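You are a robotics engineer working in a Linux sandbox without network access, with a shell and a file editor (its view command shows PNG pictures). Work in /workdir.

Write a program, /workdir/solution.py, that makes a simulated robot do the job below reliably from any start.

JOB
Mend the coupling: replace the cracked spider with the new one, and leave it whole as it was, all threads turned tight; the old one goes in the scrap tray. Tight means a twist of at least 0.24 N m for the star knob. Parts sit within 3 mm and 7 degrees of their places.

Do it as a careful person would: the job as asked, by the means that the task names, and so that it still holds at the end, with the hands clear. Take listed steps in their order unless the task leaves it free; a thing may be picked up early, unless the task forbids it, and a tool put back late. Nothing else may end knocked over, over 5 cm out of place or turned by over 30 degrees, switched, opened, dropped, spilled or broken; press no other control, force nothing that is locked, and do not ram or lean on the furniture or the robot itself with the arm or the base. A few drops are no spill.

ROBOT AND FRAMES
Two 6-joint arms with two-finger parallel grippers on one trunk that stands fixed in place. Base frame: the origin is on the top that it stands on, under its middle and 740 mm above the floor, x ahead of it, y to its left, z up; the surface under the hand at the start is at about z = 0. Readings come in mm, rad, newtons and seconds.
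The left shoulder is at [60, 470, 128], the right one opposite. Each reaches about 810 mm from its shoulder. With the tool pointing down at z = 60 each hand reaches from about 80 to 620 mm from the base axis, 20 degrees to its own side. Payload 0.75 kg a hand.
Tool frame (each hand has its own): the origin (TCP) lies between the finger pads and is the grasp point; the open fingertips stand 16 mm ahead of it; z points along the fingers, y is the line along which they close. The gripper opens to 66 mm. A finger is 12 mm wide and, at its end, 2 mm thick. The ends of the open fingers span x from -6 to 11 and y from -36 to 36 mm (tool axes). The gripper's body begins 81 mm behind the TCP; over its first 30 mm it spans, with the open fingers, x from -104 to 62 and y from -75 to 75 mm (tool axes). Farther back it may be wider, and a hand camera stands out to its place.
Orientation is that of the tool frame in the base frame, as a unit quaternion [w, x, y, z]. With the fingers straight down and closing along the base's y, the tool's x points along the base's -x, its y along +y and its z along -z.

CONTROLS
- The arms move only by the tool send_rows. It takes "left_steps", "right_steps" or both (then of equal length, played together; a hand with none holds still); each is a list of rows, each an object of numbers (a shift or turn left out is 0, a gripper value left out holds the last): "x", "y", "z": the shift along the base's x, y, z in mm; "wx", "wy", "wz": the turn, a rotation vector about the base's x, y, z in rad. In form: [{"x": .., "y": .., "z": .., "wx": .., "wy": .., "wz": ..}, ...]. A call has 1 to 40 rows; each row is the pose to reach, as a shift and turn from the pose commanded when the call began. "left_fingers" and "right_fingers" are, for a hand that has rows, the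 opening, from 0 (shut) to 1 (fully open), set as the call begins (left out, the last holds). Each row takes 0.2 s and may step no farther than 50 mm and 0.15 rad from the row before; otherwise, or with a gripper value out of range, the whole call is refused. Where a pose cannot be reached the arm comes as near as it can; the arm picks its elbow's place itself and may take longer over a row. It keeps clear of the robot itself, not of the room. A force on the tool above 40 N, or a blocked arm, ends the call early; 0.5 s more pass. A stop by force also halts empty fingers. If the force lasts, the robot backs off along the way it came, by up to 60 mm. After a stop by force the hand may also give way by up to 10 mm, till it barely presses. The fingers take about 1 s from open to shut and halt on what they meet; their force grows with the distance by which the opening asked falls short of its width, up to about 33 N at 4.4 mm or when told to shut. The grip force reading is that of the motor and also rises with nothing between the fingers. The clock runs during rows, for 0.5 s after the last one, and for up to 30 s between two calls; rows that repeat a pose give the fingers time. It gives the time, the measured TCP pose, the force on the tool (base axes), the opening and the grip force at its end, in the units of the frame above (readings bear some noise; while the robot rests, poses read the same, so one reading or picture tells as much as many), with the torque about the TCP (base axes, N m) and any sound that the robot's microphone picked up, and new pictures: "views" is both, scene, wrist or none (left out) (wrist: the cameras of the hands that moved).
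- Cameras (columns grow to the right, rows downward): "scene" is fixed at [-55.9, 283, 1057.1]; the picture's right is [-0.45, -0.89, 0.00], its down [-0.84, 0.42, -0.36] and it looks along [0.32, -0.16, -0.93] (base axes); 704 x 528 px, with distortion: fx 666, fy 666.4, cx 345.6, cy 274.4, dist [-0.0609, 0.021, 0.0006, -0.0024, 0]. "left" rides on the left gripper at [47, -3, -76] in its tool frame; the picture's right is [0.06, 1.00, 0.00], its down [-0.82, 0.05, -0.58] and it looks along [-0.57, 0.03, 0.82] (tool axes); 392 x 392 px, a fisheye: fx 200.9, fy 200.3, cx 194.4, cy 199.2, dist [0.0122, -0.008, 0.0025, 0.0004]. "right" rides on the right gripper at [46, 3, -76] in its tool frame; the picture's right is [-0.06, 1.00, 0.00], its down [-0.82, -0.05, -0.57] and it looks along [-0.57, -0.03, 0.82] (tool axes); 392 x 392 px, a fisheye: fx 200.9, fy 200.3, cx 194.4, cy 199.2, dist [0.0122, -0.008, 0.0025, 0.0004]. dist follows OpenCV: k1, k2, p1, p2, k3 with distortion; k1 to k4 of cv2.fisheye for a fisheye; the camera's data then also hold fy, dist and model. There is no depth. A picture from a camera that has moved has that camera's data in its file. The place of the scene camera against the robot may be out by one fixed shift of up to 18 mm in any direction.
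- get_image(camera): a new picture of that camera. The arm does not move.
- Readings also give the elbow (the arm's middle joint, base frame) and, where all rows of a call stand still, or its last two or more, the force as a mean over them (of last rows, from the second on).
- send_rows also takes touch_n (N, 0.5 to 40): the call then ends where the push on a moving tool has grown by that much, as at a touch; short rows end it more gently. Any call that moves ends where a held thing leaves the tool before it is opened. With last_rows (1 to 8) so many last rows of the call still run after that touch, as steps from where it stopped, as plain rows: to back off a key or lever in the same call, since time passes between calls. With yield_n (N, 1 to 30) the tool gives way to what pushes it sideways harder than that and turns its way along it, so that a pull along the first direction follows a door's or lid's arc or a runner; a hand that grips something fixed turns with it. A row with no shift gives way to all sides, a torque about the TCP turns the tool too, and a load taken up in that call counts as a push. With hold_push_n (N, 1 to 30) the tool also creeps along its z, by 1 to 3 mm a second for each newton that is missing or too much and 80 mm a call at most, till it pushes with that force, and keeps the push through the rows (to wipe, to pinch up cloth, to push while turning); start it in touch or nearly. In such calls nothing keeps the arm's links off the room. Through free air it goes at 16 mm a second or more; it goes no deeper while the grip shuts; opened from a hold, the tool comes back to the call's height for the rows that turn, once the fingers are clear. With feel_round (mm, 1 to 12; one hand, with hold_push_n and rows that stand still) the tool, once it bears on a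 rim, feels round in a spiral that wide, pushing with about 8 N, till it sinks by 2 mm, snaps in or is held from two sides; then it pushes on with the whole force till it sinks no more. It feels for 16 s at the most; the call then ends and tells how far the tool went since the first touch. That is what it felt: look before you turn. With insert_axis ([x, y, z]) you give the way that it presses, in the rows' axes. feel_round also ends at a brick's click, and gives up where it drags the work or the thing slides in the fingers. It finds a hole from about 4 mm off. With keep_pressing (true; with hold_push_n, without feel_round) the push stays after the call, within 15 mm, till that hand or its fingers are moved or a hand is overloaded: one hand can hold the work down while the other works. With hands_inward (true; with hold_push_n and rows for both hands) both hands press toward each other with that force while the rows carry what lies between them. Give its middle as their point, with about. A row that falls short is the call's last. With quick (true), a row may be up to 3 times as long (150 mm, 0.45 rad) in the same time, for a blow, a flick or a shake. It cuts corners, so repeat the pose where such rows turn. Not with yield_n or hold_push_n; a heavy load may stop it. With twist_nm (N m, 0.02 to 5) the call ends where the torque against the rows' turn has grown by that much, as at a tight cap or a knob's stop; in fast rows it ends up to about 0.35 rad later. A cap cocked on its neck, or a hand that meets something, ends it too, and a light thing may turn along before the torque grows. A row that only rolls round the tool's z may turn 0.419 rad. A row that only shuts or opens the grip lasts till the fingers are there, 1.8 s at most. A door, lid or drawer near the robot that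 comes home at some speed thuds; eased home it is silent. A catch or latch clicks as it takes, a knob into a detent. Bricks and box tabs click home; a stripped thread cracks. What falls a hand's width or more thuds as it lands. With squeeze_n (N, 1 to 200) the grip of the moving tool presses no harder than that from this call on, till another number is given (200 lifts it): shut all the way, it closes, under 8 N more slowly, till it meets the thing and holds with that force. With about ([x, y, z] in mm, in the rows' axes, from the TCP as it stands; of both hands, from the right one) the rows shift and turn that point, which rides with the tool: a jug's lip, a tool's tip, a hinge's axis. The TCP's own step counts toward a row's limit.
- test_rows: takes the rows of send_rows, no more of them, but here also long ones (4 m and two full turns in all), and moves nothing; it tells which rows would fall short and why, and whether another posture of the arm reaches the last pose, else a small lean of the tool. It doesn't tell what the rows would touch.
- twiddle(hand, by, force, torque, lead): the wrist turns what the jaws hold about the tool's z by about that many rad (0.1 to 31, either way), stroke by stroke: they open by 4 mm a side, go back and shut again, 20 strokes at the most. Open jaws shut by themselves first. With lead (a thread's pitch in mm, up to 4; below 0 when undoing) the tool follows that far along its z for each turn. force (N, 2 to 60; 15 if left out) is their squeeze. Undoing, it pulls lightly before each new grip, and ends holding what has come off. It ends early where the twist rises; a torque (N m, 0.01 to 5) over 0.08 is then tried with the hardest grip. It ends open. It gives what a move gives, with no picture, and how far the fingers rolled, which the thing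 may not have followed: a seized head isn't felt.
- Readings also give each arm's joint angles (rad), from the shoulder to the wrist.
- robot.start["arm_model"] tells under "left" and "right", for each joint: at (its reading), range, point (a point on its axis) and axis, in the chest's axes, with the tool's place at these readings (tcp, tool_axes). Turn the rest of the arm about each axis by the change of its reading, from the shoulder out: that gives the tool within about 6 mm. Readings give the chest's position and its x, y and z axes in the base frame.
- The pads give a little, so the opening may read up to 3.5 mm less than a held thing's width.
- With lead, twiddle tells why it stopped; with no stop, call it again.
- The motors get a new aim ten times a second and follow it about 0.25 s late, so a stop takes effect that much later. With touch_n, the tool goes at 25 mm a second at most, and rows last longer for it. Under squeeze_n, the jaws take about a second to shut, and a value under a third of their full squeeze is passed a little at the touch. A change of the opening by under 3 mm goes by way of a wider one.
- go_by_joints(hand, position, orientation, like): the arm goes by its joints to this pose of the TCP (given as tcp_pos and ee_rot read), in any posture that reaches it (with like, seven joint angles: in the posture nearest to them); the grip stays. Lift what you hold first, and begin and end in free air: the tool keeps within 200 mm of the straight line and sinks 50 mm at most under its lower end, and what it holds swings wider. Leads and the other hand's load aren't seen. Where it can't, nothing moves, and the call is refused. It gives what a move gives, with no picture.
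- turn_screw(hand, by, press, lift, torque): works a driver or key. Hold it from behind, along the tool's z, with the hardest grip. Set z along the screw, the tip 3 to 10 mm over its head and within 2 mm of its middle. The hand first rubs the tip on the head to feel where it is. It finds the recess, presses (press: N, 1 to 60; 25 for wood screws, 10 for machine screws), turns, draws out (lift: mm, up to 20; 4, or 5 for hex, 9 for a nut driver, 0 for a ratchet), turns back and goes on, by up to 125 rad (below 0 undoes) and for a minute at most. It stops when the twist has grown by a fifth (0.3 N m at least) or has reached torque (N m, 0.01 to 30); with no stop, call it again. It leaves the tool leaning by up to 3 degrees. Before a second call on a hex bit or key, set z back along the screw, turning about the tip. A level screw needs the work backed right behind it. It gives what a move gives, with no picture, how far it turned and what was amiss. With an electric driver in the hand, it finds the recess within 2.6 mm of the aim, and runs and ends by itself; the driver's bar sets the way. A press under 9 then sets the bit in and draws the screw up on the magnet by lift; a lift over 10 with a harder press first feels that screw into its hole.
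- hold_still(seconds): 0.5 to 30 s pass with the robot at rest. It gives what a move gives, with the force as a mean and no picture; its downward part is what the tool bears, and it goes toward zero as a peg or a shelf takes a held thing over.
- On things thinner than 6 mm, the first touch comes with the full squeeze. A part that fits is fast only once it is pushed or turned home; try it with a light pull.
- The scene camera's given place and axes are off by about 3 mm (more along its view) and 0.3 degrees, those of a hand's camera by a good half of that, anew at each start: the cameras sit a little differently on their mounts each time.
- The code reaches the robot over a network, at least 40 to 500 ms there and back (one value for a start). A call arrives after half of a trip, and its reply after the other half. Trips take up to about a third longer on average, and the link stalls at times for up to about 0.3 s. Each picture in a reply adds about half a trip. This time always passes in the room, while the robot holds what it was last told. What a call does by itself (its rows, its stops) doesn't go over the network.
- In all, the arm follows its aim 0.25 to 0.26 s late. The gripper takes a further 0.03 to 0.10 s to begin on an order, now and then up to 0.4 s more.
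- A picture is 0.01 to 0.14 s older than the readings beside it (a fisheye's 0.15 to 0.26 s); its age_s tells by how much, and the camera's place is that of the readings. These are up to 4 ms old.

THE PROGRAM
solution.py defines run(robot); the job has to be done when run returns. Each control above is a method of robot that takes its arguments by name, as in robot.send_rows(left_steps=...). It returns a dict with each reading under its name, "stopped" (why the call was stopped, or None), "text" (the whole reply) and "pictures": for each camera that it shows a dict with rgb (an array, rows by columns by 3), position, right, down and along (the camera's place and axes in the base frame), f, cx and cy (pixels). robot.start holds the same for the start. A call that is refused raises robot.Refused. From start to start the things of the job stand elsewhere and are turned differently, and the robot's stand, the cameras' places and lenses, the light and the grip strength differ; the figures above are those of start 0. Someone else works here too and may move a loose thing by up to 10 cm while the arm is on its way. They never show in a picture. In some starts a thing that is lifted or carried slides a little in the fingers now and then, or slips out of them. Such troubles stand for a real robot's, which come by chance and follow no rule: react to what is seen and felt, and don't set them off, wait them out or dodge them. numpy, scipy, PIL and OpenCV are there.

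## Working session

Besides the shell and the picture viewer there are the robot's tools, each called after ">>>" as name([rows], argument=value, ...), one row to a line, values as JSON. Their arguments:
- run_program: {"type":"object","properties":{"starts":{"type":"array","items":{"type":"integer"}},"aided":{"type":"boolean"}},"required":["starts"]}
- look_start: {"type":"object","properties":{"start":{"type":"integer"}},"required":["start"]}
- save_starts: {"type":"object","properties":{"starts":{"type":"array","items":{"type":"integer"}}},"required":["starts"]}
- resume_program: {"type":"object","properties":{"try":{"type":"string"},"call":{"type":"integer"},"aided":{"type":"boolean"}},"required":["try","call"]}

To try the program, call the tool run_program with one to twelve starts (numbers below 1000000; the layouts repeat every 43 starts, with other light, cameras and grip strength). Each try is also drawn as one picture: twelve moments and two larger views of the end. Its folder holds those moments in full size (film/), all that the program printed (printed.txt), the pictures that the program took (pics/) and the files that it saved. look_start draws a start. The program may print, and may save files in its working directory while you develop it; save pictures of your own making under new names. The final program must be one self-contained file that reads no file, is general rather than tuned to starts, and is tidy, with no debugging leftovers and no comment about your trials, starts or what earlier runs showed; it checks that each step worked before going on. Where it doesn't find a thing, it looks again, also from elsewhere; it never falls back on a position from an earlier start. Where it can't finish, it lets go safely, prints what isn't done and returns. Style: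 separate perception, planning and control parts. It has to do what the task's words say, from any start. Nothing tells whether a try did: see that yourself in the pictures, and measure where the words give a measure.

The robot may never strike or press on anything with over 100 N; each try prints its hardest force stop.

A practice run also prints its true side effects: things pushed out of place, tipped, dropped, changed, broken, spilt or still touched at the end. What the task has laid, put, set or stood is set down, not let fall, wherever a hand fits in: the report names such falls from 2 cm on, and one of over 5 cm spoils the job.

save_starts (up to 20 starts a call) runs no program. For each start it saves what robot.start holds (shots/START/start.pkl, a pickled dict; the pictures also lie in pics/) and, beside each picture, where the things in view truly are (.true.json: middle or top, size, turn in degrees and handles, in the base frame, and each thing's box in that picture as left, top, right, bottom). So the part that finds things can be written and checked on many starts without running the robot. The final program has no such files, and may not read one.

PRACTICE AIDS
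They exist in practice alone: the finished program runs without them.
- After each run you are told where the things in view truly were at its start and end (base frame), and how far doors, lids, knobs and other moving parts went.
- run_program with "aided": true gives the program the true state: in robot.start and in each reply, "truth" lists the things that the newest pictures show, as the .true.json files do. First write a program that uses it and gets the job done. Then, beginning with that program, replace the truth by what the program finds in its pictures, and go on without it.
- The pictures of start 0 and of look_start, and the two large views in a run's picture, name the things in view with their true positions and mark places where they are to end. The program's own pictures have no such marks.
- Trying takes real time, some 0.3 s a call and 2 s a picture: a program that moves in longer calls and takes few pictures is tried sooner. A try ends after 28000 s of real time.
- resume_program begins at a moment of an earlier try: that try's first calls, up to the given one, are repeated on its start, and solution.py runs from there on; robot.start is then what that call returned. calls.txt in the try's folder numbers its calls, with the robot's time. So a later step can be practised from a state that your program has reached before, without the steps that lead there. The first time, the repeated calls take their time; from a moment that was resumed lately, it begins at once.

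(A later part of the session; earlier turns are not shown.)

```bash
cd /workdir && cat src/c_edges.py src/d_hand.py src/e_find.py
```

```text
# ======================================================================================
# Perception, part 1: cameras, and fitting the outline of a model to a picture.
# ======================================================================================

class View:
    """One picture with its lens. All that it measures is in the frame in which `pose` is given."""

    def __init__(self, picture):
        self.rgb = np.asarray(picture["rgb"], np.float32)
        axes = np.c_[picture["right"], picture["down"], picture["along"]]
        self.pose = pose(picture["position"], Rotation.from_matrix(axes).as_matrix())
        self.focal = np.array([picture["f"], picture.get("fy", picture["f"])])
        self.middle = np.array([picture["cx"], picture["cy"]])
        self.fisheye = picture.get("model") == "fisheye"
        self.dist = np.array(picture.get("dist", np.zeros(5)), float)
        self.open = np.ones(self.rgb.shape[:2], bool)
        self.open[:3] = self.open[-3:] = self.open[:, :3] = self.open[:, -3:] = False
        if self.fisheye:
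            rows, columns = np.indices(self.open.shape)
            self.open &= np.hypot(columns - self.middle[0], rows - self.middle[1]) < 1.03 * self.focal[0]

    @property
    def eye(self):
        return self.pose[:3, 3]

    def project(self, points):
        p = apply(inverse(self.pose), np.atleast_2d(points))
        k = self.dist
        if self.fisheye:
            r = np.maximum(norm(p[:, :2]), 1e-9)
            a = np.minimum(np.arctan2(r, p[:, 2]), 1.5)
            xy = p[:, :2] * (a * np.polyval([k[3], k[2], k[1], k[0], 1], a * a) / r)[:, None]
        else:
            xy = np.clip(p[:, :2] / np.maximum(p[:, 2:], 1e-3), -2, 2)
            r2, (x, y) = (xy ** 2).sum(1), xy.T
            xy = xy * np.polyval([k[4], k[1], k[0], 1], r2)[:, None] + np.c_[
                2 * k[2] * x * y + k[3] * (r2 + 2 * x * x), k[2] * (r2 + 2 * y * y) + 2 * k[3] * x * y]
        return xy * self.focal + self.middle

    def rays(self, pixels):
        flat = ((np.atleast_2d(pixels) - self.middle) / self.focal).astype(float)
        if self.fisheye:
            r = np.maximum(norm(flat), 1e-9)
            a = np.minimum(r, 1.5)
            for _ in range(3):
                a = np.minimum(r / np.polyval([*self.dist[3::-1], 1], a * a), 1.5)
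            d = np.c_[flat * (np.sin(a) / r)[:, None], np.cos(a)]
        else:
            d = unit(np.c_[cv2.undistortPoints(flat[:, None], np.eye(3), self.dist)[:, 0], np.ones(len(flat))])
        return d @ self.pose[:3, :3].T

    def on_level(self, pixels, z):
        d = self.rays(pixels)
        return self.eye + d * ((z - self.eye[2]) / np.minimum(d[:, 2], -1e-3))[:, None]

    def picks(self, mask, pixels):
        column, row = np.clip(np.rint(pixels), 0, np.array(mask.shape[::-1]) - 1).astype(int).T
        return mask[row, column]

    def sees(self, pixels):
        return self.picks(self.open, pixels)

    def colours(self, pixels):
        grid = np.asarray(pixels, np.float32)
        flat = grid.reshape(-1, 2)
        padded = np.resize(flat, (-(-max(len(flat), 1) // 256) * 256, 2)).reshape(-1, 256, 2)
        found = cv2.remap(self.rgb, padded, None, cv2.INTER_LINEAR, borderMode=cv2.BORDER_REPLICATE)
        return found.reshape(-1, 3)[:len(flat)].reshape(grid.shape[:-1] + (3,))

    def hide(self, points, margin=2):
        """Take the convex hull of these points out of what the picture is trusted to show."""
        hull = cv2.convexHull(np.rint(self.project(points)).astype(np.int32))
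        covered = cv2.fillConvexPoly(np.zeros(self.open.shape, np.uint8), hull, 1)
        self.open &= cv2.dilate(covered, np.ones((2 * margin + 1,) * 2, np.uint8)) == 0


def tones(rgb):
    """Redness, blueness and lightness as logarithms: differences of these do not depend on the light."""
    r, g, b = np.moveaxis(np.log(np.asarray(rgb, np.float32) + 10), -1, 0)
    return np.stack([r - g, b - g, (r + g + b) / 3], -1)


@dataclass(eq=False)
class Body:
    solids: list
    pose: np.ndarray = field(default_factory=lambda: np.eye(4))

    def corners(self):
        return apply(self.pose, np.vstack([solid.corners() for solid in self.solids]))


def cast(eye, rays, bodies):
    """Distance to, and material of, the first body on each ray. Behind them all lies the mat."""
    distance, material = np.full(len(rays), np.inf), np.full(len(rays), MAT)
    for body in bodies:
        local_eye, local_rays = apply(inverse(body.pose), eye), rays @ body.pose[:3, :3]
        for solid in body.solids:
            t = solid.hit(local_eye, local_rays)
            material[t < distance] = solid.material
            distance = np.minimum(distance, t)
    return distance, material


@dataclass
class Outline:
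    """The visible edges of a body: points and tangents in its frame, and the colour step across each."""
    points: np.ndarray
    tangents: np.ndarray
    steps: np.ndarray
    trust: np.ndarray

    def in_picture(self, view, body_pose):
        pixels = view.project(apply(body_pose, self.points))
        along = unit(view.project(apply(body_pose, self.points + 0.1 * self.tangents)) - pixels)
        return pixels, along[:, ::-1] * [1, -1]


def outline_of(view, body, others=(), spacing=3.0):
    """Edges of the body that the view shows against another material, `spacing` pixels apart."""
    eye = apply(inverse(body.pose), view.eye)
    pieces = [solid.contour(eye, max(0.8, spacing * norm(solid.centre - eye) / view.focal[0])) for solid in body.solids]
    points, tangents = (np.vstack(column) for column in zip(*pieces))
    trust = np.concatenate([np.full(len(p), solid.trust) for solid, (p, _) in zip(body.solids, pieces)])
    pixels, across = Outline(points, tangents, None, None).in_picture(view, body.pose)
    keep = np.flatnonzero(view.sees(pixels + 2 * across) & view.sees(pixels - 2 * across) & (trust > 0))
    reach = apply(body.pose, points[keep]) - view.eye
    rays = np.vstack([unit(reach)] + [view.rays(pixels[keep] + k * across[keep]) for k in (-1.2, 1.2)])
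    distance, material = (a.reshape(3, -1) for a in cast(view.eye, rays, [body, *others]))
    good = (distance[0] > norm(reach) - 1.0) & (material[1] != material[2])
    steps = TONES[material[2]] - TONES[material[1]]
    steps[:, 2] *= np.select([(material[1:] == m).any(0) for m in (BLACK, MIRROR, STEEL)], [0.9, 0.6, 0.08], 0.3)
    keep = keep[good]
    return Outline(points[keep], tangents[keep], unit(steps[good]), trust[keep])


def find_edges(view, pixels, across, steps, reach):
    """Search across each model edge for its colour step. Returns the offsets in pixels and their weights."""
    offsets = np.arange(-reach - 2.5, reach + 2.6, 0.5)
    line = pixels[:, None] + across[:, None] * offsets[:, None]
    beside = across[:, None, ::-1] * [0.8, -0.8]
    rgb = (view.colours(line) + view.colours(line + beside) + view.colours(line - beside)) / 3
    level = (tones(rgb) * steps[:, None]).sum(-1)
    score = (level[:, 8:] + level[:, 6:-2] - level[:, 2:-6] - level[:, :-8]) / 2
    peak = (score[:, 1:-1] >= score[:, :-2]) & (score[:, 1:-1] > score[:, 2:])
    liking = np.where(peak, score[:, 1:-1], 0) * np.exp(-0.5 * (offsets[5:-5] / reach) ** 2)
    rows, best = np.arange(len(pixels)), liking.argmax(1)
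    strength = np.where(liking[rows, best] > 0, score[rows, best + 1], 0)
    window = rgb[rows[:, None], best[:, None] + np.arange(11)]
    jump = window[:, 9] - window[:, 1]
    slope = np.maximum((np.diff(window, axis=1) * jump[:, None]).sum(-1), 0) ** 2 + 1e-9
    offset = offsets[5:-5][best] + slope @ (np.arange(10) - 4.5) / slope.sum(1) / 2
    weight = np.clip((strength - 0.03) / 0.12, 0, 1) * view.sees(pixels + across * offset[:, None])
    return offset, weight


def best_shift(view, outline, body_pose, reach):
    """The shift of the whole outline in the picture, up to `reach` pixels, that meets most of its edges."""
    pixels, across = outline.in_picture(view, body_pose)
    grid = np.arange(-reach, reach + 0.1, 1.5)
    shifts = np.stack(np.meshgrid(grid, grid), -1).reshape(-1, 2)
    pick = slice(None, None, 1 + len(pixels) // 250)
    spots, step = pixels[pick, None] + shifts, 2.5 * across[pick, None]
    change = ((tones(view.colours(spots + step)) - tones(view.colours(spots - step))) * outline.steps[pick, None]).sum(-1)
    return shifts[np.clip(change, -0.05, 0.3).sum(0).argmax()]


@dataclass
class Fit:
    pose: np.ndarray
    count: int = 0
    support: float = 0.0
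    information: np.ndarray = field(default_factory=lambda: np.zeros((6, 6)))

    @property
    def merit(self):
        """The edge points that were met, less those that were missed."""
        return self.count * (2 - 1 / self.support) if self.count else -20.0


def pixel_jacobian(view, points, pivot):
    """How the points' pixels move with a shift, and a turn about the pivot, of their body: n x 2 x 6."""
    base = view.project(points)
    by_shift = np.stack([(view.project(points + 0.01 * axis) - base) / 0.01 for axis in np.eye(3)], -1)
    return np.concatenate([by_shift, np.cross((points - pivot)[:, None], by_shift)], -1)


def fit_body(view, body, spread, others=(), reaches=(6, 4, 3, 2, 2), search=0, pivot=None):
    """Move the body onto the picture's edges. `spread` (six sigmas or a covariance) says how far it may be
    nudged about the pivot, which is its own origin unless given."""
    prior = np.linalg.inv(np.diag(np.square(spread)) if np.ndim(spread) == 1 else spread)
    start = anchor = pose(body.pose[:3, 3] if pivot is None else pivot)
    T, result = body.pose, Fit(body.pose)
    for stage, reach in enumerate(((0,) if search else ()) + tuple(reaches)):
        if stage < 2 or stage % 2 == 1:
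            outline = outline_of(view, Body(body.solids, T), others)
        if len(outline.points) < 8:
            return Fit(T)
        pixels, across = outline.in_picture(view, T)
        if reach == 0:
            offset, weight = across @ best_shift(view, outline, T, search), np.ones(len(pixels))
        else:
            offset, weight = find_edges(view, pixels, across, outline.steps, reach)
        J = np.einsum("ni,nij->nj", across, pixel_jacobian(view, apply(T, outline.points), anchor[:3, 3]))
        step, pull = np.zeros(6), prior @ difference(anchor, start)
        for scale in np.geomspace(max(reach, 2) * 0.7, max(reach * 0.2, 0.5), 5) if reach else (50,):
            w = weight * outline.trust / (1 + ((offset - J @ step) / scale) ** 2) ** 2
            w = w / max(0.8, scale) ** 2 if reach else w / len(w)
            information = (J.T * w) @ J
            step = np.linalg.solve(information + prior, (J.T * w) @ offset - pull)
        anchor = nudged(anchor, step)
        T = anchor @ inverse(start) @ body.pose
        met = (weight > 0.3) & (np.abs(offset - J @ step) < 1.0)
        result = Fit(T, int(met.sum()), float(met.mean()), information)
    return result


TONES = tones(COLOURS)


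# ======================================================================================
# Perception, part 2: the hand in its own camera's picture.
# ======================================================================================

# One finger in the tool frame, y counted from half the opening: two silhouette lines and two blocks that hold it.
FINGER_LINES = [np.array([(5.5, -0.1, 16.4), (-1.8, 0.05, 15.6)]),
                np.array([(-2.5, 0.2, 13.3), (-7.6, 1.7, -0.7), (-13.0, 3.1, -15.8), (-18.5, 4.7, -30.4)]),
                np.array([(8.9, 3.7, 12.7), (10.7, 6.9, 4.4), (12.8, 12.2, -6.9), (14.4, 16.2, -15.3)])]
FINGER_BLOCKS = [np.array([(7.3, 0, 16.3), (-2.4, 0, 16.3), (7.5, 2, 16), (18, 23, -31), (20, 4.5, -31),
                           (-18.5, 4.6, -30), (-28, 7, -52), (-28, 30, -52), (23, 29, -50)]),
                 np.array(list(itertools.product((-30, 0, 16, 30.5), (5, 15, 26), (-50, -60, -72))))]


def finger_points(points, sign, width):
    return (points + [0, width / 2, 0]) * [1, sign, 1]


def hide_hand(view, tool, width):
    for sign, block in itertools.product((-1, 1), FINGER_BLOCKS):
        view.hide(apply(tool, finger_points(block, sign, width)))
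    view.open[int(view.middle[1] + 0.7 * view.focal[1]):] = False


def finger_edges(view, sign, width):
    """Points along one finger's silhouette, their pixels, and the direction into the finger at each."""
    points, tangents, inward = [], [], []
    for corners, side in zip(FINGER_LINES, (1, 1, -1)):
        corners = finger_points(corners, sign, width)
        run = np.diff(corners, axis=0)
        points.append((corners[:-1, None] + run[:, None] * np.linspace(0.06, 0.94, 8)[:, None]).reshape(-1, 3))
        tangents.append(np.repeat(unit(run), 8, 0))
        inward += [side * sign] * 8 * len(run)
    pixels, across = Outline(np.vstack(points), np.vstack(tangents), None, None).in_picture(view, np.eye(4))
    return np.vstack(points), pixels, across * np.array(inward)[:, None]


def true_mount(shots, mount):
    """The camera's pose in the tool frame, corrected by pictures (view, opening) of the fingers against the mat."""
    into_finger = unit(np.array([0.6, 0.8, -0.3]))

    def measure(shift):
        for (view, width), sign in itertools.product(shots, (-1, 1)):
            view.pose = shifted(mount, shift)
            points, pixels, across = finger_edges(view, sign, width)
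            yield view, pixels, across, -np.einsum("ni,nij->nj", across, pixel_jacobian(view, points, np.zeros(3))[..., :3])

    shifts = np.array(list(itertools.product(np.arange(-5, 5.1, 0.5), np.arange(-5, 5.1, 0.5), np.arange(-5, 5.1, 2.5))))
    score, offsets = -0.01 * norm(shifts) ** 2, np.arange(-25, 25.1, 0.5)
    for view, pixels, across, J in measure(np.zeros(3)):
        level = tones(view.colours(pixels[:, None] + across[:, None] * offsets[:, None])) @ into_finger
        change = np.clip(np.roll(level, -3, 1) - np.roll(level, 3, 1), -0.1, 0.25)
        score += np.take_along_axis(change, np.clip(np.rint(2 * J @ shifts.T).astype(int) + 50, 4, 96), 1).sum(0)
    shift = shifts[score.argmax()]
    for _ in range(3):
        found = [(J, *find_edges(view, pixels, across, np.tile(into_finger, (len(J), 1)), 2))
                 for view, pixels, across, J in measure(shift)]
        J, offset, weight = (np.concatenate(column) for column in zip(*found))
        weight = weight / (1 + offset ** 2) ** 2
        shift = shift + np.linalg.solve((J.T * weight) @ J + 0.3 * np.eye(3), (J.T * weight) @ offset - 0.3 * shift)
    return shifted(mount, shift)


# ======================================================================================
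# Perception, part 3: finding things on the bench by their colour and shape.
# ======================================================================================

BENCH_LOW, BENCH_HIGH, CELL = np.array([-120.0, -560.0]), np.array([700.0, 560.0]), 4.0


def bench_grid(cell):
    """The middles of the bench's cells, as an array of x by y by 2."""
    return np.stack(np.meshgrid(*(np.arange(a, b, cell) for a, b in zip(BENCH_LOW, BENCH_HIGH)), indexing="ij"), -1)


def cover(loops):
    """The bench's cells that lie inside the first of these outlines and outside the others."""
    loops = [np.rint((loop - BENCH_LOW)[:, ::-1] / CELL * 16).astype(np.int32) for loop in loops]
    return cv2.fillPoly(np.zeros(np.ceil((BENCH_HIGH - BENCH_LOW) / CELL).astype(int), np.uint8), loops, 1, shift=4) > 0


def shadow(points):
    """The bench's cells under the hull of these points."""
    return cover([cv2.convexHull(points[:, :2].astype(np.float32))[:, 0]])


def cell_of(points):
    cells = np.rint((np.clip(points[..., :2], BENCH_LOW, BENCH_HIGH - CELL) - BENCH_LOW) / CELL).astype(int)
    return cells[..., 0], cells[..., 1]


def colour_mask(view, material):
    """The pixels that may show this material, with the light's cast judged from the mat."""
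    red, blue, light = np.moveaxis(tones(cv2.GaussianBlur(view.rgb, (0, 0), 0.7)), -1, 0)
    greenish = view.open & (red + blue < -0.24) & (np.abs(red - blue) < 0.45) & (light > 3.3)
    usual = [np.median(tone[greenish]) if greenish.sum() > 500 else known for tone, known in zip((red, blue, light), TONES[MAT])]
    warmth = red - blue - (usual[0] - usual[1]) + (TONES[MAT, 0] - TONES[MAT, 1])
    green = -(red + blue) / 2
    mat = (green > -0.27 * (usual[0] + usual[1])) & (np.abs(warmth - 0.06) < 0.25)
    if material == MAT:
        return mat
    if material == RED:
        return (warmth > 0.45) & (green < -0.15)
    if material in (ORANGE, BROWN):
        return (warmth > (0.6 if material == ORANGE else 0.4)) & (green > -0.15)
    grey = ~mat & (warmth > -0.2) & (warmth < 0.35)
    return grey if material == BLACK else grey & (light > usual[2] - 0.5)


def footprint(kind, yaw, cell, margin=0.0):
    """The part seen from above, as a square of cells."""
    half = int((kind.radius + 14) / cell)
    picture = np.zeros((2 * half + 1,) * 2, np.uint8)
    for solid in kind.solids:
        cv2.fillPoly(picture, [np.rint(turned_2d(solid.outline, yaw)[:, ::-1] / cell + half).astype(np.int32)], 1)
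    return ndimage.distance_transform_edt(picture == 0) * cell <= margin


def likely_places(view, kind, foot=0.0, count=3):
    """Upright poses at which the picture has the part's colour inside its outline and not around it."""
    cell = 3.0
    grid = bench_grid(cell)
    points = np.c_[grid.reshape(-1, 2), np.full(grid[..., 0].size, foot + 0.75 * kind.solids[0].z1)]
    pixels = view.project(points)
    seen = (view.sees(pixels) & (unit(points - view.eye)[:, 2] < -0.3)).reshape(grid.shape[:2])
    coloured = np.where(seen, view.picks(colour_mask(view, kind.colour), pixels).reshape(seen.shape), 0.3).astype(np.float32)
    yaws = np.arange(0, kind.symmetry - 1e-6, 10 * DEG) if kind is not HUB else [0.0]
    scores = []
    for yaw in yaws:
        inside, ring = footprint(kind, yaw, cell), footprint(kind, yaw, cell, 13) & ~footprint(kind, yaw, cell, 4)
        scores.append(cv2.filter2D(coloured, -1, (inside / inside.sum() - ring / ring.sum()).astype(np.float32)))
    score, best_yaw = np.max(scores, 0), np.argmax(scores, 0)
    places = []
    while len(places) < count and score.max() > 0.3:
        at = np.unravel_index(score.argmax(), score.shape)
        places.append((float(score[at]), upright([*grid[at], foot], yaws[best_yaw[at]])))
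        score[norm(grid - grid[at]) < kind.radius] = 0
    return places


def jaws_turn(sights):
    """The yaw of a hub that stands on the mat, from (view, position) pairs: its jaws are lighter than the shade between them."""
    outward = heading(np.arange(360) * DEG).T
    edges = np.zeros(360)
    for view, position in sights:
        pixels = view.project(position + np.vstack([np.c_[25.7 * outward, np.full(360, z)] for z in (3, 5, 7, 9)]))
        light = tones(view.colours(pixels))[:, 2].reshape(-1, 360).mean(0)
        facing = np.clip(outward @ unit(view.eye[:2] - position[:2]) - 0.5, 0, 0.3) * view.sees(pixels).reshape(-1, 360).all(0)
        edges += ndimage.gaussian_filter1d(light, 2, order=1, mode="wrap") * facing
    score = (np.roll(edges, JAW_HALF_ANGLE) - np.roll(edges, -JAW_HALF_ANGLE)).reshape(3, 120).sum(0)
    TRACE('jaws', score.argmax() - 60, score.max(), np.roll(score, -score.argmax())[12:-12].max())
    return (score.argmax() - 60) * DEG
```

```bash
cd /workdir && cat src/f_bench.py
```

```text
# ======================================================================================
# Perception, part 4: what is known of the bench, and where the hands truly are.
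# ======================================================================================

SEATED, LOOSE, HELD, LOST = "seated", "loose", "held", "lost"
LEVEL, CEILING = 10.0, 300.0


class Part(Body):
    def __init__(self, name, kind, at=(0, 0)):
        super().__init__(kind.solids)
        self.name, self.kind, self.at, self.state = name, kind, at, LOST
        self.standing, self.kinds = kind, [kind, *FALLEN.get(kind, ())]

    @property
    def position(self):
        return self.pose[:3, 3]

    @property
    def middle(self):
        return apply(self.pose, self.solids[0].centre)

    def lay(self, kind, T):
        self.kind, self.solids, self.pose, self.state = kind, kind.solids, T, LOOSE

    def seen_at(self, T):
        """Take up a measured pose, as the one of its like turns that is nearest to the last."""
        extra = yaw_of(inverse(self.pose) @ T)
        self.pose = T @ upright((0, 0, 0), wrap(extra, self.kind.symmetry) - extra)


class Calibration:
    """Learns, from sights of the fixture, how far one arm's tool truly is from where it is read."""

    SPREAD = np.r_[[1.3 * DEG] * 6, [0.5 * DEG] * 12, 6, 6, 2, 1, 1, 1]
    LOCAL = np.array([0.6, 0.6, 0.8, 0.12 * DEG, 0.12 * DEG, 0.12 * DEG])
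    NOISE = np.array([0.1, 0.1, 0.2, 0.05 * DEG, 0.05 * DEG, 0.05 * DEG])
    NEAR = np.array([0.2, 0.25, 0.3, 0.3, 0.4, 0.7, 12.0])   # in each joint's angle, and in sights gone by

    def __init__(self, kinematics):
        self.kinematics, self.sights = kinematics, 0
        self.places, self.features = np.zeros((0, 7)), np.zeros((0, len(self.SPREAD)))
        self.errors, self.noises, self.gain = np.zeros(0), [], np.zeros((0, 0))

    def _features(self, joints):
        T, J = self.kinematics.forward(joints)
        shifts = np.vstack([np.c_[np.eye(3), T[:3, :3]], np.zeros((3, 6))])
        return np.c_[J, J * np.sin(joints), J * np.cos(joints), shifts] * self.SPREAD

    def _link(self, places, features):
        apart = (places[:, None] - self.places) / self.NEAR
        nearness = np.exp(-0.5 * np.sum(apart[..., :6] ** 2, -1) - np.abs(apart[..., 6]))
        return features @ self.features.T + np.kron(nearness, np.diag(self.LOCAL ** 2))

    def add(self, joints, error, information):
        self.sights += 1
        noise = 4 * np.linalg.inv(information + np.diag(1 / np.square([30, 30, 30, 0.3, 0.3, 0.3])))
        self.noises = self.noises[-49:] + [noise + np.diag(self.NOISE ** 2)]
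        self.places = np.vstack([self.places[-49:], np.r_[joints, self.sights]])
        self.features = np.vstack([self.features[-49 * 6:], self._features(joints)])
        self.errors = np.r_[self.errors[-49 * 6:], error]
        self.gain = np.linalg.inv(self._link(self.places, self.features) + linalg.block_diag(*self.noises))

    def predict(self, joints):
        """The tool's expected error, as a nudge, and the covariance of that."""
        features = self._features(joints)
        link = self._link(np.r_[joints, self.sights][None], features)
        weights = link @ self.gain
        return weights @ self.errors, features @ features.T + np.diag(self.LOCAL ** 2) - weights @ link.T

    def frame_effect(self, pivot):
        """What the errors gain where the fixture is thought to be shifted along x or y, or turned about the pivot."""
        tools = [self.kinematics.forward(place[:6])[0][:3, 3] for place in self.places]
        return np.vstack([np.zeros((0, 3))] + [np.c_[np.eye(6)[:, :2], np.r_[np.cross(UP, tool - pivot), UP]] for tool in tools])


def best_frame(fixture_pose, calibrations):
    """The fixture's pose that leaves the arms the likeliest errors. The calibrations are changed to suit."""
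    effects = [calibration.frame_effect(fixture_pose[:3, 3]) for calibration in calibrations]
    information = np.diag([1e-3, 1e-3, 100]) + sum(H.T @ own.gain @ H for H, own in zip(effects, calibrations))
    x, y, yaw = change = -np.linalg.solve(information, sum(H.T @ own.gain @ own.errors for H, own in zip(effects, calibrations)))
    for H, own in zip(effects, calibrations):
        own.errors = own.errors + H @ change
    return nudged(fixture_pose, np.array([x, y, 0, 0, 0, yaw]))


class Ground:
    """For each cell of the bench, a height above which pictures have shown it to be empty."""

    def __init__(self):
        self.grid = bench_grid(CELL)
        self.height = np.full(self.grid.shape[:2], CEILING)
        self.plain = np.zeros(self.height.shape, bool)   # where nothing stood but the things of the job

    def carve(self, view):
        mat = cv2.erode(colour_mask(view, MAT).astype(np.uint8), np.ones((3, 3), np.uint8)).astype(bool) & view.open
        for z in (0.0, 20.0, 40.0, 70.0, 110.0, 160.0):
            cells = np.nonzero(self.height > z)
            points = np.c_[self.grid[cells], np.full(len(cells[0]), z)]
            empty = view.picks(mat, view.project(points)) & (unit(points - view.eye)[:, 2] < -0.45)
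            self.height[cells] = np.where(empty, z, self.height[cells])
        self.plain |= self.height == 0

    def block(self, points, height=50.0):
        for point in points:
            near = norm(self.grid - point[:2]) < 15
            self.height[near] = np.maximum(self.height[near], height)


def assembly():
    """The solids of the whole coupling as it stands mended."""
    places = [(BRIDGE, (0, 0)), (HUB, (0, 0))] + [(KNOB, at) for at in POSTS]
    return FIXTURE + [solid.moved(upright([*at, kind.seat_height])) for kind, at in places for solid in kind.solids]


def sight_fixture(views):
    """The fixture's pose, from all the views that show its bridge, or None."""
    found = []
    for view in views:
        for _, place in likely_places(view, BRIDGE, BRIDGE.seat_height, count=2):
            fit = fit_body(view, Body(assembly(), levelled(place, 0)), [25, 25, 12, 0.04, 0.04, 0.15],
                           reaches=(10, 8, 6, 4, 3, 2, 2), search=12)
            TRACE('fixture', fit.count, fit.support, fit.pose[:3, 3], yaw_of(fit.pose) / DEG)
            if fit.count > 100 and fit.support > 0.5:
                found.append(fit.pose)
    if not found:
        return None
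    yaw = np.angle(sum(np.exp(2j * yaw_of(T)) for T in found)) / 2
    return upright([*np.median([T[:2, 3] for T in found], 0), 0], yaw % np.pi - np.pi)


class Bench:
    """The fixture, the parts and the free ground. The fixture's pose, once sighted, defines the frame."""

    def __init__(self):
        self.fixture, self.ground, self.whole = Body(FIXTURE), Ground(), True
        self.knobs = [Part(f"{side} star knob", KNOB, at) for side, at in zip(("left", "right"), POSTS)]
        self.bridge, self.hub = Part("bridge", BRIDGE), Part("upper hub", HUB)
        self.old_spider, self.new_spider = Part("cracked spider", OLD_SPIDER), Part("new spider", NEW_SPIDER)
        self.tray = Part("scrap tray", TRAY)
        self.parts = [*self.knobs, self.bridge, self.hub, self.old_spider, self.new_spider, self.tray]

    def set_frame(self, fixture_pose):
        self.fixture.pose = fixture_pose
        for part in (*self.knobs, self.bridge, self.hub, self.old_spider):
            part.pose, part.state = self.seat(part), SEATED

    def seat(self, part):
        return self.fixture.pose @ pose([*part.at, part.kind.seat_height])

    def bodies(self, but=()):
        known = [self.fixture] + [part for part in self.parts if part.state != LOST]
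        return [body for body in known if body not in but]

    def register(self, view, pivot, covariance):
        """Fit the fixture in a view whose pose is uncertain. Returns the move that puts the view right, and
        the fit, or None where too little of the fixture shows."""
        solids = assembly() if self.whole else FIXTURE
        others = [part for part in self.parts if part.state != LOST and not (self.whole and part.state == SEATED)]
        unsure = np.sqrt(np.trace(covariance[:3, :3]) + 200 ** 2 * np.trace(covariance[3:, 3:]))
        options = dict(search=min(3 * unsure, 24), reaches=(8, 6, 4, 3, 2, 2)) if unsure > 3.5 else dict(reaches=(4, 3, 2, 2))
        fit = fit_body(view, Body(solids, self.fixture.pose), 4 * covariance, others, pivot=pivot, **options)
        TRACE('register', fit.count, fit.support, unsure, difference(self.fixture.pose @ inverse(fit.pose) @ pose(pivot), pose(pivot)) / [1, 1, 1, DEG, DEG, DEG])
        if fit.count < 60 or fit.support < 0.45:
            return None
        return self.fixture.pose @ inverse(fit.pose), fit

    def match(self, view, part, guess, spread, search=0, support=0.5):
        if part.kind is HUB:   # it looks the same however it is turned
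            guess, spread = guess @ upright((0, 0, 0), yaw_of(part.pose) - yaw_of(guess)), [*spread[:5], 1e-4]
        reaches = (6, 4, 3, 2, 2) if search else (4, 3, 2, 2)
        fit = fit_body(view, Body(part.solids, guess), spread, self.bodies([part]), reaches, search)
        TRACE('match', part.name, fit.count, fit.support, fit.pose[:3, 3], yaw_of(fit.pose) / DEG, tilt_of(fit.pose) / DEG)
        return fit if fit.count >= 20 and fit.support >= support else None

    def candidates(self, view, part):
        """Fits of a loose part, each with its merit, wherever the view shows its colour and shape."""
        taken = [other for other in self.parts if other is not part and other.state in (SEATED, LOOSE) and other.kind is part.kind]
        for score, place in likely_places(view, part.kind):
            if score > 0.45 and all(norm(place[:2, 3] - other.position[:2]) > 25 for other in taken):
                fit = self.match(view, part, place, [8, 8, 3, DEG, DEG, 15 * DEG], search=6)
                if fit:
                    yield score * fit.support * fit.count ** 0.3, fit

    def track(self, view, part):
        """Measure a part near where it was last seen or, if it is loose and fits poorly there, anywhere in the view."""
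        fit = self.match(view, part, part.pose, [6, 6, 2, DEG, DEG, 10 * DEG], search=8, support=0.38)
        if part.state == LOOSE and not part.kind.fallen and (fit is None or fit.support < 0.72):
            better = [(merit, rival) for merit, rival in self.candidates(view, part)
                      if fit is None or rival.support > fit.support + 0.1 and rival.count > fit.count]
            fit = max(better, key=itemgetter(0), default=(0, fit))[1]
        if fit:
            part.seen_at(fit.pose)
        return fit is not None

    def search(self, views, part):
        """Look for a part that stands anywhere on the bench."""
        found = [candidate for view in views for candidate in self.candidates(view, part)]
        if found:
            part.lay(part.kind, max(found, key=itemgetter(0))[1].pose)
        return bool(found)

    def search_seat(self, view, part):
        """Look for a part in, or just over, its seat."""
        for rise in np.array([0, 0.5, 1]) * part.kind.entry:
            fit = self.match(view, part, shifted(self.seat(part), UP * rise), [2, 2, 5, 0.1, 0.1, 0.2], search=6, support=0.6)
            if fit:
                part.pose, part.state = fit.pose, SEATED
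                return True
        return False

    def strays(self, view, part):
        """Places at which something of the part's colour and size has come to lie, the likeliest first."""
        rest = copy.copy(view)
        rest.open = view.open.copy()
        for body in self.bodies([part]):
            for solid in (solid for solid in body.solids if solid.z1 > 8):
                rest.hide(apply(body.pose, solid.corners()))
        return [place for score, place in likely_places(rest, part.standing, count=6) if score > 0.4 and self.ground.plain[cell_of(place[:3, 3])]]

    def identify(self, views, part):
        """Tell how the part lies, from close views of its place. Returns whether they show it there."""
        others, starts, trials = self.bodies([part]), [], []
        for view in views:
            near = [place for place in self.strays(view, part) if norm(place[:2, 3] - part.middle[:2]) < 30 + part.kind.radius]
            starts += [(view, place[:3, 3]) for place in near[:1]]
        for kind in part.kinds:
            for yaw in yaw_of(part.pose) + np.arange(0, kind.symmetry - 0.01, 30 * DEG):
                fits = [fit_body(view, Body(kind.solids, upright(at, yaw) @ kind.rest), [9, 9, 3, DEG, DEG, 15 * DEG], others,
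                                 search=12, pivot=at) for view, at in starts]
                trials.append((sum(fit.merit for fit in fits) * (0.9 if kind.fallen else 1), kind, fits))
        merit, kind, fits = max(trials, key=itemgetter(0))
        TRACE('identify', part.name, len(views), [round(max(t[0] for t in trials if t[1] is k)) for k in part.kinds], [(f.count, round(f.support, 2)) for f in fits])
        if merit <= 0:
            return False
        part.lay(kind, max(fits, key=lambda fit: fit.merit).pose)
        if kind is HUB:
            part.pose = upright(part.position, jaws_turn([(view, fit.pose[:3, 3]) for (view, _), fit in zip(starts, fits) if fit.merit > 0]))
        TRACE('lies', part.name, part.middle, tilt_of(part.pose) / DEG, yaw_of(part.pose @ inverse(kind.rest)) / DEG)
        return True

    def unexpected(self, view, kind, T):
        """Points under a part of this kind, at the pose T, at which the view shows something other than the bare mat."""
        under = self.ground.grid[ndimage.binary_dilation(shadow(Body(kind.solids, T).corners()), iterations=2)]
        points = np.c_[under, np.zeros(len(under))]
        pixels = view.project(points)
        bare = view.sees(pixels) & (cast(view.eye, unit(points - view.eye), self.bodies())[1] == MAT)
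        odd = bare & ~view.picks(cv2.dilate(colour_mask(view, MAT).astype(np.uint8), np.ones((7, 7), np.uint8)) > 0, pixels)
        return points[odd] if odd.sum() > 8 else points[:0]
```

```bash
cd /workdir && cat src/g_plan.py
```

```text
# ======================================================================================
# Planning: reach, clearance, grips, places to set things down and the ways between them.
# ======================================================================================

FULL_OPENING = 66.0
ROLL_LIMIT, BEND_LIMIT = 160 * DEG, 122 * DEG
HOVER = 45.0
CAMERA_AT = (47.0, 0.0, -76.0)
LEANS = np.array([0, -12, 12, -20, 20, -28, 28, -35, 35, -42, 42]) * DEG


class Failure(Exception):
    """A step could not be done."""


class Kinematics:
    def __init__(self, model, chest):
        moving = [k for k, axis in enumerate(model["axis"]) if norm(np.array(axis)) > 0.5]
        self.moving, self.rest = moving, np.array(model["at"])[moving]
        self.points = apply(chest, np.array(model["point"])[moving])
        self.axes = unit(np.array(model["axis"])[moving]) @ chest[:3, :3].T
        self.tool = chest @ pose(model["tcp"], Rotation.from_matrix(np.array(model["tool_axes"]).T).as_matrix())
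        self.shoulder, elbow, wrist = self.points[[1, 2, 4]]
        self.upper_arm, self.forearm, self.hand_length = norm(np.diff([self.shoulder, elbow, wrist, self.tool[:3, 3]], axis=0))
        self.span = self.upper_arm + self.forearm

    def forward(self, joints):
        """The tool's pose and the Jacobian of its nudge."""
        T, points, axes = np.eye(4), [], []
        for point, axis, rotation in zip(self.points, self.axes, turn(self.axes * (joints - self.rest)[:, None])):
            points.append(apply(T, point))
            axes.append(T[:3, :3] @ axis)
            T = T @ pose(point - rotation @ point, rotation)
        T = T @ self.tool
        return T, np.vstack([np.cross(axes, T[:3, 3] - np.array(points)).T, np.array(axes).T])

    def solve(self, T, joints):
        """The joint angles for a pose, in the posture that `joints` is in."""
        joints, scale = joints.copy(), np.array([1, 1, 1, 200, 200, 200])
        for _ in range(40):
            now, J = self.forward(joints)
            miss, J = difference(T, now) * scale, J * scale[:, None]
            step = np.linalg.solve(J.T @ J + 4 * np.eye(6), J.T @ miss)
            joints += step * min(1, 0.4 / max(np.abs(step).max(), 1e-9))
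            if norm(miss) < 0.02:
                break
        return wrap(joints)

    def azimuth(self, position):
        return np.arctan2(position[..., 1] - self.shoulder[1], position[..., 0] - self.shoulder[0])

    def roll(self, T):
        """The wrist's turn from its middle position, for a tool that points down."""
        return wrap(np.arctan2(-T[..., 0, 1], T[..., 1, 1]) - self.azimuth(T[..., :3, 3]))

    def wrist(self, T, rise=0.0):
        """Where the wrist is, from the shoulder, with the tool at this pose raised by `rise`."""
        return T[..., :3, 3] + UP * rise - self.hand_length * T[..., :3, 2] - self.shoulder

    def wrist_angles(self, T, rise=0.0):
        """How far the wrist is bent too much or too little (below zero: neither), and its turn, for a tool that leans."""
        wrist = self.wrist(T, rise)
        length = norm(wrist)[..., None]
        cosine = (length ** 2 + self.forearm ** 2 - self.upper_arm ** 2) / (2 * length * self.forearm)
        slope = np.arcsin(wrist[..., 2:] / length) - np.arccos(np.clip(cosine, -1, 1))
        outward = unit(wrist * [1, 1, 0])
        x, y, z = np.einsum("...i,...ij->j...", outward * np.cos(slope) + UP * np.sin(slope), T[..., :3, :3])
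        downward = np.sum((outward * np.sin(slope) - UP * np.cos(slope)) * T[..., :3, 2], -1)
        return np.maximum(np.arctan2(np.hypot(x, y), z) - BEND_LIMIT, 0.3 - downward), np.arctan2(-y, -x)

    def spare_reach(self, T, rise=0.0):
        """How much farther the arm could stretch, or fold, at this pose raised by `rise`."""
        wrist = self.wrist(T, rise)
        return np.minimum(self.span - norm(wrist), norm(wrist[..., :2]) - 170)

    def within_reach(self, T):
        wrist = self.wrist(T)
        return shifted(T, -unit(wrist) * max(norm(wrist) - self.span + 1.5, 0))


def hand_points(opening):
    """Points, in the tool frame, on the fingers and on the gripper's body."""
    sections = [(16, -2.5, 7.5, 2), (0, -8, 11, 9), (-15, -13, 15, 16), (-31, -19, 20, 23), (-52, -29, 30, 30)]
    fingers = [(x, sign * (opening / 2 + y), z) for z, back, front, thick in sections
               for x in (back, front) for y in (0, thick) for sign in (-1, 1)]
    body = itertools.product(np.linspace(-104, 62, 10), np.linspace(-75, 75, 9), [-81])
    rim = itertools.product(np.linspace(-104, 62, 4), np.linspace(-75, 75, 4), [-150])
    wrist = itertools.product((-55, 55), (-55, 55), [-235])
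    return np.array([*fingers, *body, *rim, *wrist])


def part_points(kind):
    """Points, in the part's frame, round the foot and the top of each of its solids."""
    return np.vstack([solid.contour(UP * z, 8.0)[0] for solid in kind.solids for z in (-1e4, 1e4)])


def spread_out(poses, points):
    """The points, given in a frame, at each of that frame's poses."""
    return np.einsum("...ij,nj->...ni", poses[..., :3, :3], points) + poses[..., None, :3, 3]


def grip_on(kind, yaw=0.0, lean=0.0):
    """The tool's pose in the frame of a part that it holds. A lean swings it about the ends of the pads."""
    return inverse(kind.rest) @ tool_pose((0, 0, kind.grip_height - 10 + 5 * abs(lean)), yaw, lean) @ pose((0, 0, -10))


def all_grips(kind, leans=(0,)):
    return [grip_on(kind, yaw, lean) for lean in leans for yaw in kind.grip_yaws]


def squared(part):
    """The part's pose with just the tilt of its rest, about its middle."""
    stand, half = part.pose @ inverse(part.kind.rest), UP * part.kind.depth / 2
    return upright(apply(stand, half) - half, yaw_of(stand)) @ part.kind.rest


def rests_for(part, hold, worst):
    """The rests (kind, pose), from upright to `worst`, into which a hand that holds the part so can lay it."""
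    body = hand_points(0)[hand_points(0)[:, 2] < -60]
    for kind in part.kinds[:part.kinds.index(worst) + 1]:
        spins = [kind.rest @ upright((0, 0, 0), spin) for spin in np.arange(0, 2 * np.pi - 0.01, part.standing.symmetry)]
        rest = min(spins, key=lambda T: (T @ hold)[2, 2])
        if tilt_of(rest @ hold) > 126 * DEG and apply(rest @ hold, body)[:, 2].min() > 8:
            yield kind, rest


def onward_grips(part, kind):
    """The grips with which the work goes on from this rest: square ones, or those that let a fallen part be raised."""
    if not kind.fallen:
        return all_grips(kind)
    return [hold for hold in all_grips(kind, LEANS) if any(better is not kind for better, _ in rests_for(part, hold, kind))]


class Obstacles:
    """The heights of everything on the bench, but for some parts or solids. Pictures do not show the free room
    over a thing's foot: `slope` is how steeply unknown things are taken to rise from there."""

    def __init__(self, bench, but=(), slope=np.inf):
        self.height = bench.ground.height.astype(np.float32)
        known = [body for body in bench.bodies() if getattr(body, "state", SEATED) != HELD]
        for body in known:
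            self.height[ndimage.binary_dilation(shadow(body.corners()), iterations=3)] = 0
        self.height[~ndimage.binary_opening(self.height > 0, np.ones((2, 2)))] = 0
        inward = np.maximum(ndimage.distance_transform_edt(self.height > 0), 1) * CELL
        self.height = np.minimum(self.height, 20 + slope * inward)
        for body, solid in ((body, solid) for body in known if body not in but for solid in body.solids if solid not in but):
            corners = apply(body.pose, solid.corners())
            loops = [apply(body.pose, np.c_[loop, np.full(len(loop), solid.z1)])[:, :2] for loop in (solid.outline, *solid.holes)]
            cells = shadow(corners) if tilt_of(body.pose) > 20 * DEG else cover(loops)
            self.height = np.maximum(self.height, cells * corners[:, 2].max())
        self.distance = np.array([cv2.distanceTransform((self.height <= max(z - 3, 0)).astype(np.uint8), cv2.DIST_L2, 5)
                                  for z in np.arange(0, CEILING + 2 * LEVEL, LEVEL)]).clip(0, 50) * CELL

    def clearance(self, poses, points):
        """At each pose, the least level distance from any of the points to something as high as it."""
        points = spread_out(poses, points)
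        level = np.clip(points[..., 2] // LEVEL, 0, len(self.distance) - 1).astype(int)
        return self.distance[(level, *cell_of(points))].min(-1)

    def rise_needed(self, poses, points, margin):
        """How far each pose must be raised for the points to pass over everything within the margin."""
        size = 2 * int(margin / CELL) + 1
        height = cv2.dilate(self.height.astype(np.float32), cv2.getStructuringElement(cv2.MORPH_ELLIPSE, (size, size)))
        points = spread_out(poses, points)
        return (height[cell_of(points)] + margin - points[..., 2]).max(-1)


def grip_costs(kinematics, obstacles, tools, opening):
    """How awkward each of these poses is for the open hand; inf where it cannot be taken."""
    clearance, spare = obstacles.clearance(tools, hand_points(opening)), kinematics.spare_reach(tools, HOVER + 15)
    strain, roll = kinematics.wrist_angles(tools, HOVER + 15)
    roll = np.maximum(np.abs(roll), np.abs(kinematics.roll(tools)))
    cost = 6 * np.exp(-clearance / 7) + 4 * np.exp(-spare / 15) + 0.15 * roll ** 2
    return np.where((clearance > 0) & (spare > -6) & (roll < ROLL_LIMIT) & (strain < 0), cost, np.inf)


def plan_grip(bench, kinematics, part, holds):
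    """The best of these grips on a part that rests on the bench: its cost, and the tool's pose in the part's frame."""
    tools = squared(part) @ np.array(holds)
    costs = np.min([grip_costs(kinematics, Obstacles(bench, [part], slope), tools, open_for(part.kind)) + penalty
                    for slope, penalty in ((np.inf, 0), (2.0, 6))], 0) + 2 * np.arccos(np.clip(-tools[:, 2, 2], -1, 1))
    return costs.min(), holds[costs.argmin()]


def open_for(kind):
    return min(kind.grip_width + 20, FULL_OPENING)


def plan_spot(bench, part, grip, kind, rest, giver, taker, other):
    """A free place at which the arm `giver`, holding the part by `grip`, can lay it in this rest and `taker` can pick
    it up again. Ground that the `other` arm reaches too is kept free for handing things over."""
    obstacles = Obstacles(bench, [part])
    spots = np.array([pose([*xy, 0]) for xy in bench_grid(14.0).reshape(-1, 2) if xy[0] > 20])
    spots = spots[obstacles.clearance(spots, np.zeros((1, 3))) > min(kind.radius, 28) + 8]
    above = spots @ grip_on(part.standing)
    spots = spots[(giver.spare_reach(above, HOVER + 15) > 3) & (taker.spare_reach(above, HOVER + 15) > 3)]
    poses = (spots[:, None] @ np.array([upright((0, 0, 0), yaw) @ rest for yaw in np.arange(12) * 30 * DEG])).reshape(-1, 4, 4)
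    if len(poses) == 0:
        return None
    room = obstacles.clearance(poses, part_points(kind))
    tools = poses @ inverse(grip)
    cost = grip_costs(giver, obstacles, tools, open_for(kind)) + np.where(room > 8, 8 * np.exp(-room / 16), np.inf)
    cost += norm(poses[:, :2, 3] - bench.fixture.pose[:2, 3]) / 200 + carry_costs(bench, part, poses[:, :2, 3])
    if taker is giver:
        cost += 1.5 * np.clip(other.spare_reach(tools, HOVER) / 60 + 1, 0, 1)
    if taker is not giver or kind.fallen or tilt_of(tools[0]) < 172 * DEG:
        usable = np.isfinite(cost)
        cost[usable] += np.min([grip_costs(taker, obstacles, poses[usable] @ hold, open_for(kind)) for hold in onward_grips(part, kind)], 0)
    TRACE('spot', part.name, round(tilt_of(rest) / DEG), cost.min(), poses[cost.argmin(), :2, 3], room[cost.argmin()], giver.roll(tools[cost.argmin()]) / DEG)
    return poses[cost.argmin()] if np.isfinite(cost.min()) else None


def carry_costs(bench, part, goals):
    """The cost of carrying the part straight to each goal, for the loose things that it would pass over."""
    ways, cost = goals - part.position[:2], np.zeros(len(goals))
    for thing in (thing for thing in bench.parts if thing.state == LOOSE):
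        offset = thing.position[:2] - part.position[:2]
        nearest = ways * np.clip(ways @ offset / np.maximum(norm(ways), 1) ** 2, 0, 1)[:, None]
        cost += 1.5 * np.exp(-np.maximum(norm(nearest - offset) - thing.kind.radius - part.kind.radius, 0) / 25)
    return cost


def plan_looks(bench, kinematics, point, offsets, blinds=()):
    """Poses from which the hand's camera sees a point from up to three sides, and none of the `blinds` hides it.
    Each has the first of these offsets (back from the point, height) that can be taken."""
    obstacles, looks = Obstacles(bench), []
    for side in (-110, 0, 110):
        for (back, z), swing in itertools.product(offsets, (0, -30, 30)):
            yaw = kinematics.azimuth(point) + (side + swing) * DEG
            tool = tool_pose([*(point[:2] - heading(yaw) * back), z], yaw)
            eye = apply(tool, CAMERA_AT)
            if (kinematics.spare_reach(tool, 20.0) > 0 and abs(kinematics.roll(tool)) < ROLL_LIMIT
                    and obstacles.rise_needed(tool, hand_points(FULL_OPENING), 14.0) < 0
                    and cast(eye, unit(point - eye)[None], blinds)[0][0] > norm(point - eye)):
                looks.append(tool)
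                break
    return looks


def slant_offsets(kind):
    """Offsets for close looks at a part, all with the fingers higher than it can stand."""
    lowest = 35 + max(1.2 * kind.radius, *(solid.z1 for solid in kind.solids))
    return [(share * (lowest + rise + 12), lowest + rise) for rise, share in ((0, 0.9), (35, 0.9), (0, 1.5), (70, 0.7), (120, 0.5))]


def plan_drop(bench, part, grip, kinematics):
    """A place in the tray at which this arm can set the part down, or None."""
    obstacles = Obstacles(bench, [part, TRAY_FLOOR])
    poses = levelled(bench.tray.pose, TRAY_FLOOR.z1) @ np.array([upright((x, y, 0), yaw) for x in (-16, -8, 0, 8, 16) for y in (-6, 0, 6)
                                                         for yaw in np.arange(36) * 10 * DEG])
    room = obstacles.clearance(poses, part_points(part.kind))
    cost = grip_costs(kinematics, obstacles, poses @ inverse(grip), FULL_OPENING) + 8 * np.exp(-room / 8)
    cost += norm(poses[:, :2, 3] - bench.tray.position[:2]) / 100
    TRACE('drop', cost.min(), poses[cost.argmin(), :2, 3], room[cost.argmin()])
    return poses[cost.argmin()] if np.isfinite(cost.min()) else None


def plan_route(kinematics, obstacles, start, goal, points, margin=14.0):
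    """Poses from start to goal that keep the points clear of everything, and are no higher than they must be."""
    first, last = start[:3, 3], goal[:3, 3]
    rolls = kinematics.roll(start), kinematics.roll(goal)
    leans = [turn_vector(tool_pose(first, tool_yaw(T))[:3, :3].T @ T[:3, :3]) for T in (start, goal)]
    detours = [np.r_[heading(angle) * length, 0] for length in (60, 130) for angle in np.arange(8) * 45 * DEG]
    best = np.inf, None
    for via in (first + last) / 2 + np.array([np.zeros(3), *detours * int(norm(last - first) > 60)]):
        length = norm(via - first) + norm(last - via)
        swing = abs(rolls[1] - rolls[0]) + abs(wrap(kinematics.azimuth(last) - kinematics.azimuth(first)))
        shares = np.linspace(0, 1, 2 + int(max(length / 20, swing / 0.12)))
        places = np.array([np.interp(shares, (0, 0.5, 1), column) for column in zip(first, via, last)]).T
        poses = np.array([tool_pose(place, kinematics.azimuth(place) + np.interp(share, (0, 1), rolls))
                          @ pose(rotation=turn(leans[0] * (1 - share) + leans[1] * share)) for place, share in zip(places, shares)])
        needed = ndimage.maximum_filter1d(places[:, 2] + np.maximum(obstacles.rise_needed(poses, points, margin), 0), 2)
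        needed = np.minimum(np.maximum.accumulate(needed), np.maximum.accumulate(needed[::-1])[::-1])
        wrists = kinematics.wrist(poses)
        highest = places[:, 2] - wrists[:, 2] + np.sqrt(np.maximum((kinematics.span - 3) ** 2 - norm(wrists[:, :2]) ** 2, 0))
        poses[:, 2, 3] = np.minimum(needed, np.maximum(highest, places[:, 2]))
        short = np.maximum(needed - poses[:, 2, 3], 0).mean() + np.maximum(-kinematics.spare_reach(poses), 0).max()
        short += 100 * max(kinematics.wrist_angles(poses)[0].max(), 0)
        cost = length + 1.5 * poses[:, 2, 3].max() + 200 * short
        if cost < best[0]:
            best = cost, poses, short
    TRACE('route', first, last, len(best[1]), best[1][:, 2, 3].max(), best[2])
    return [*best[1], goal]
```

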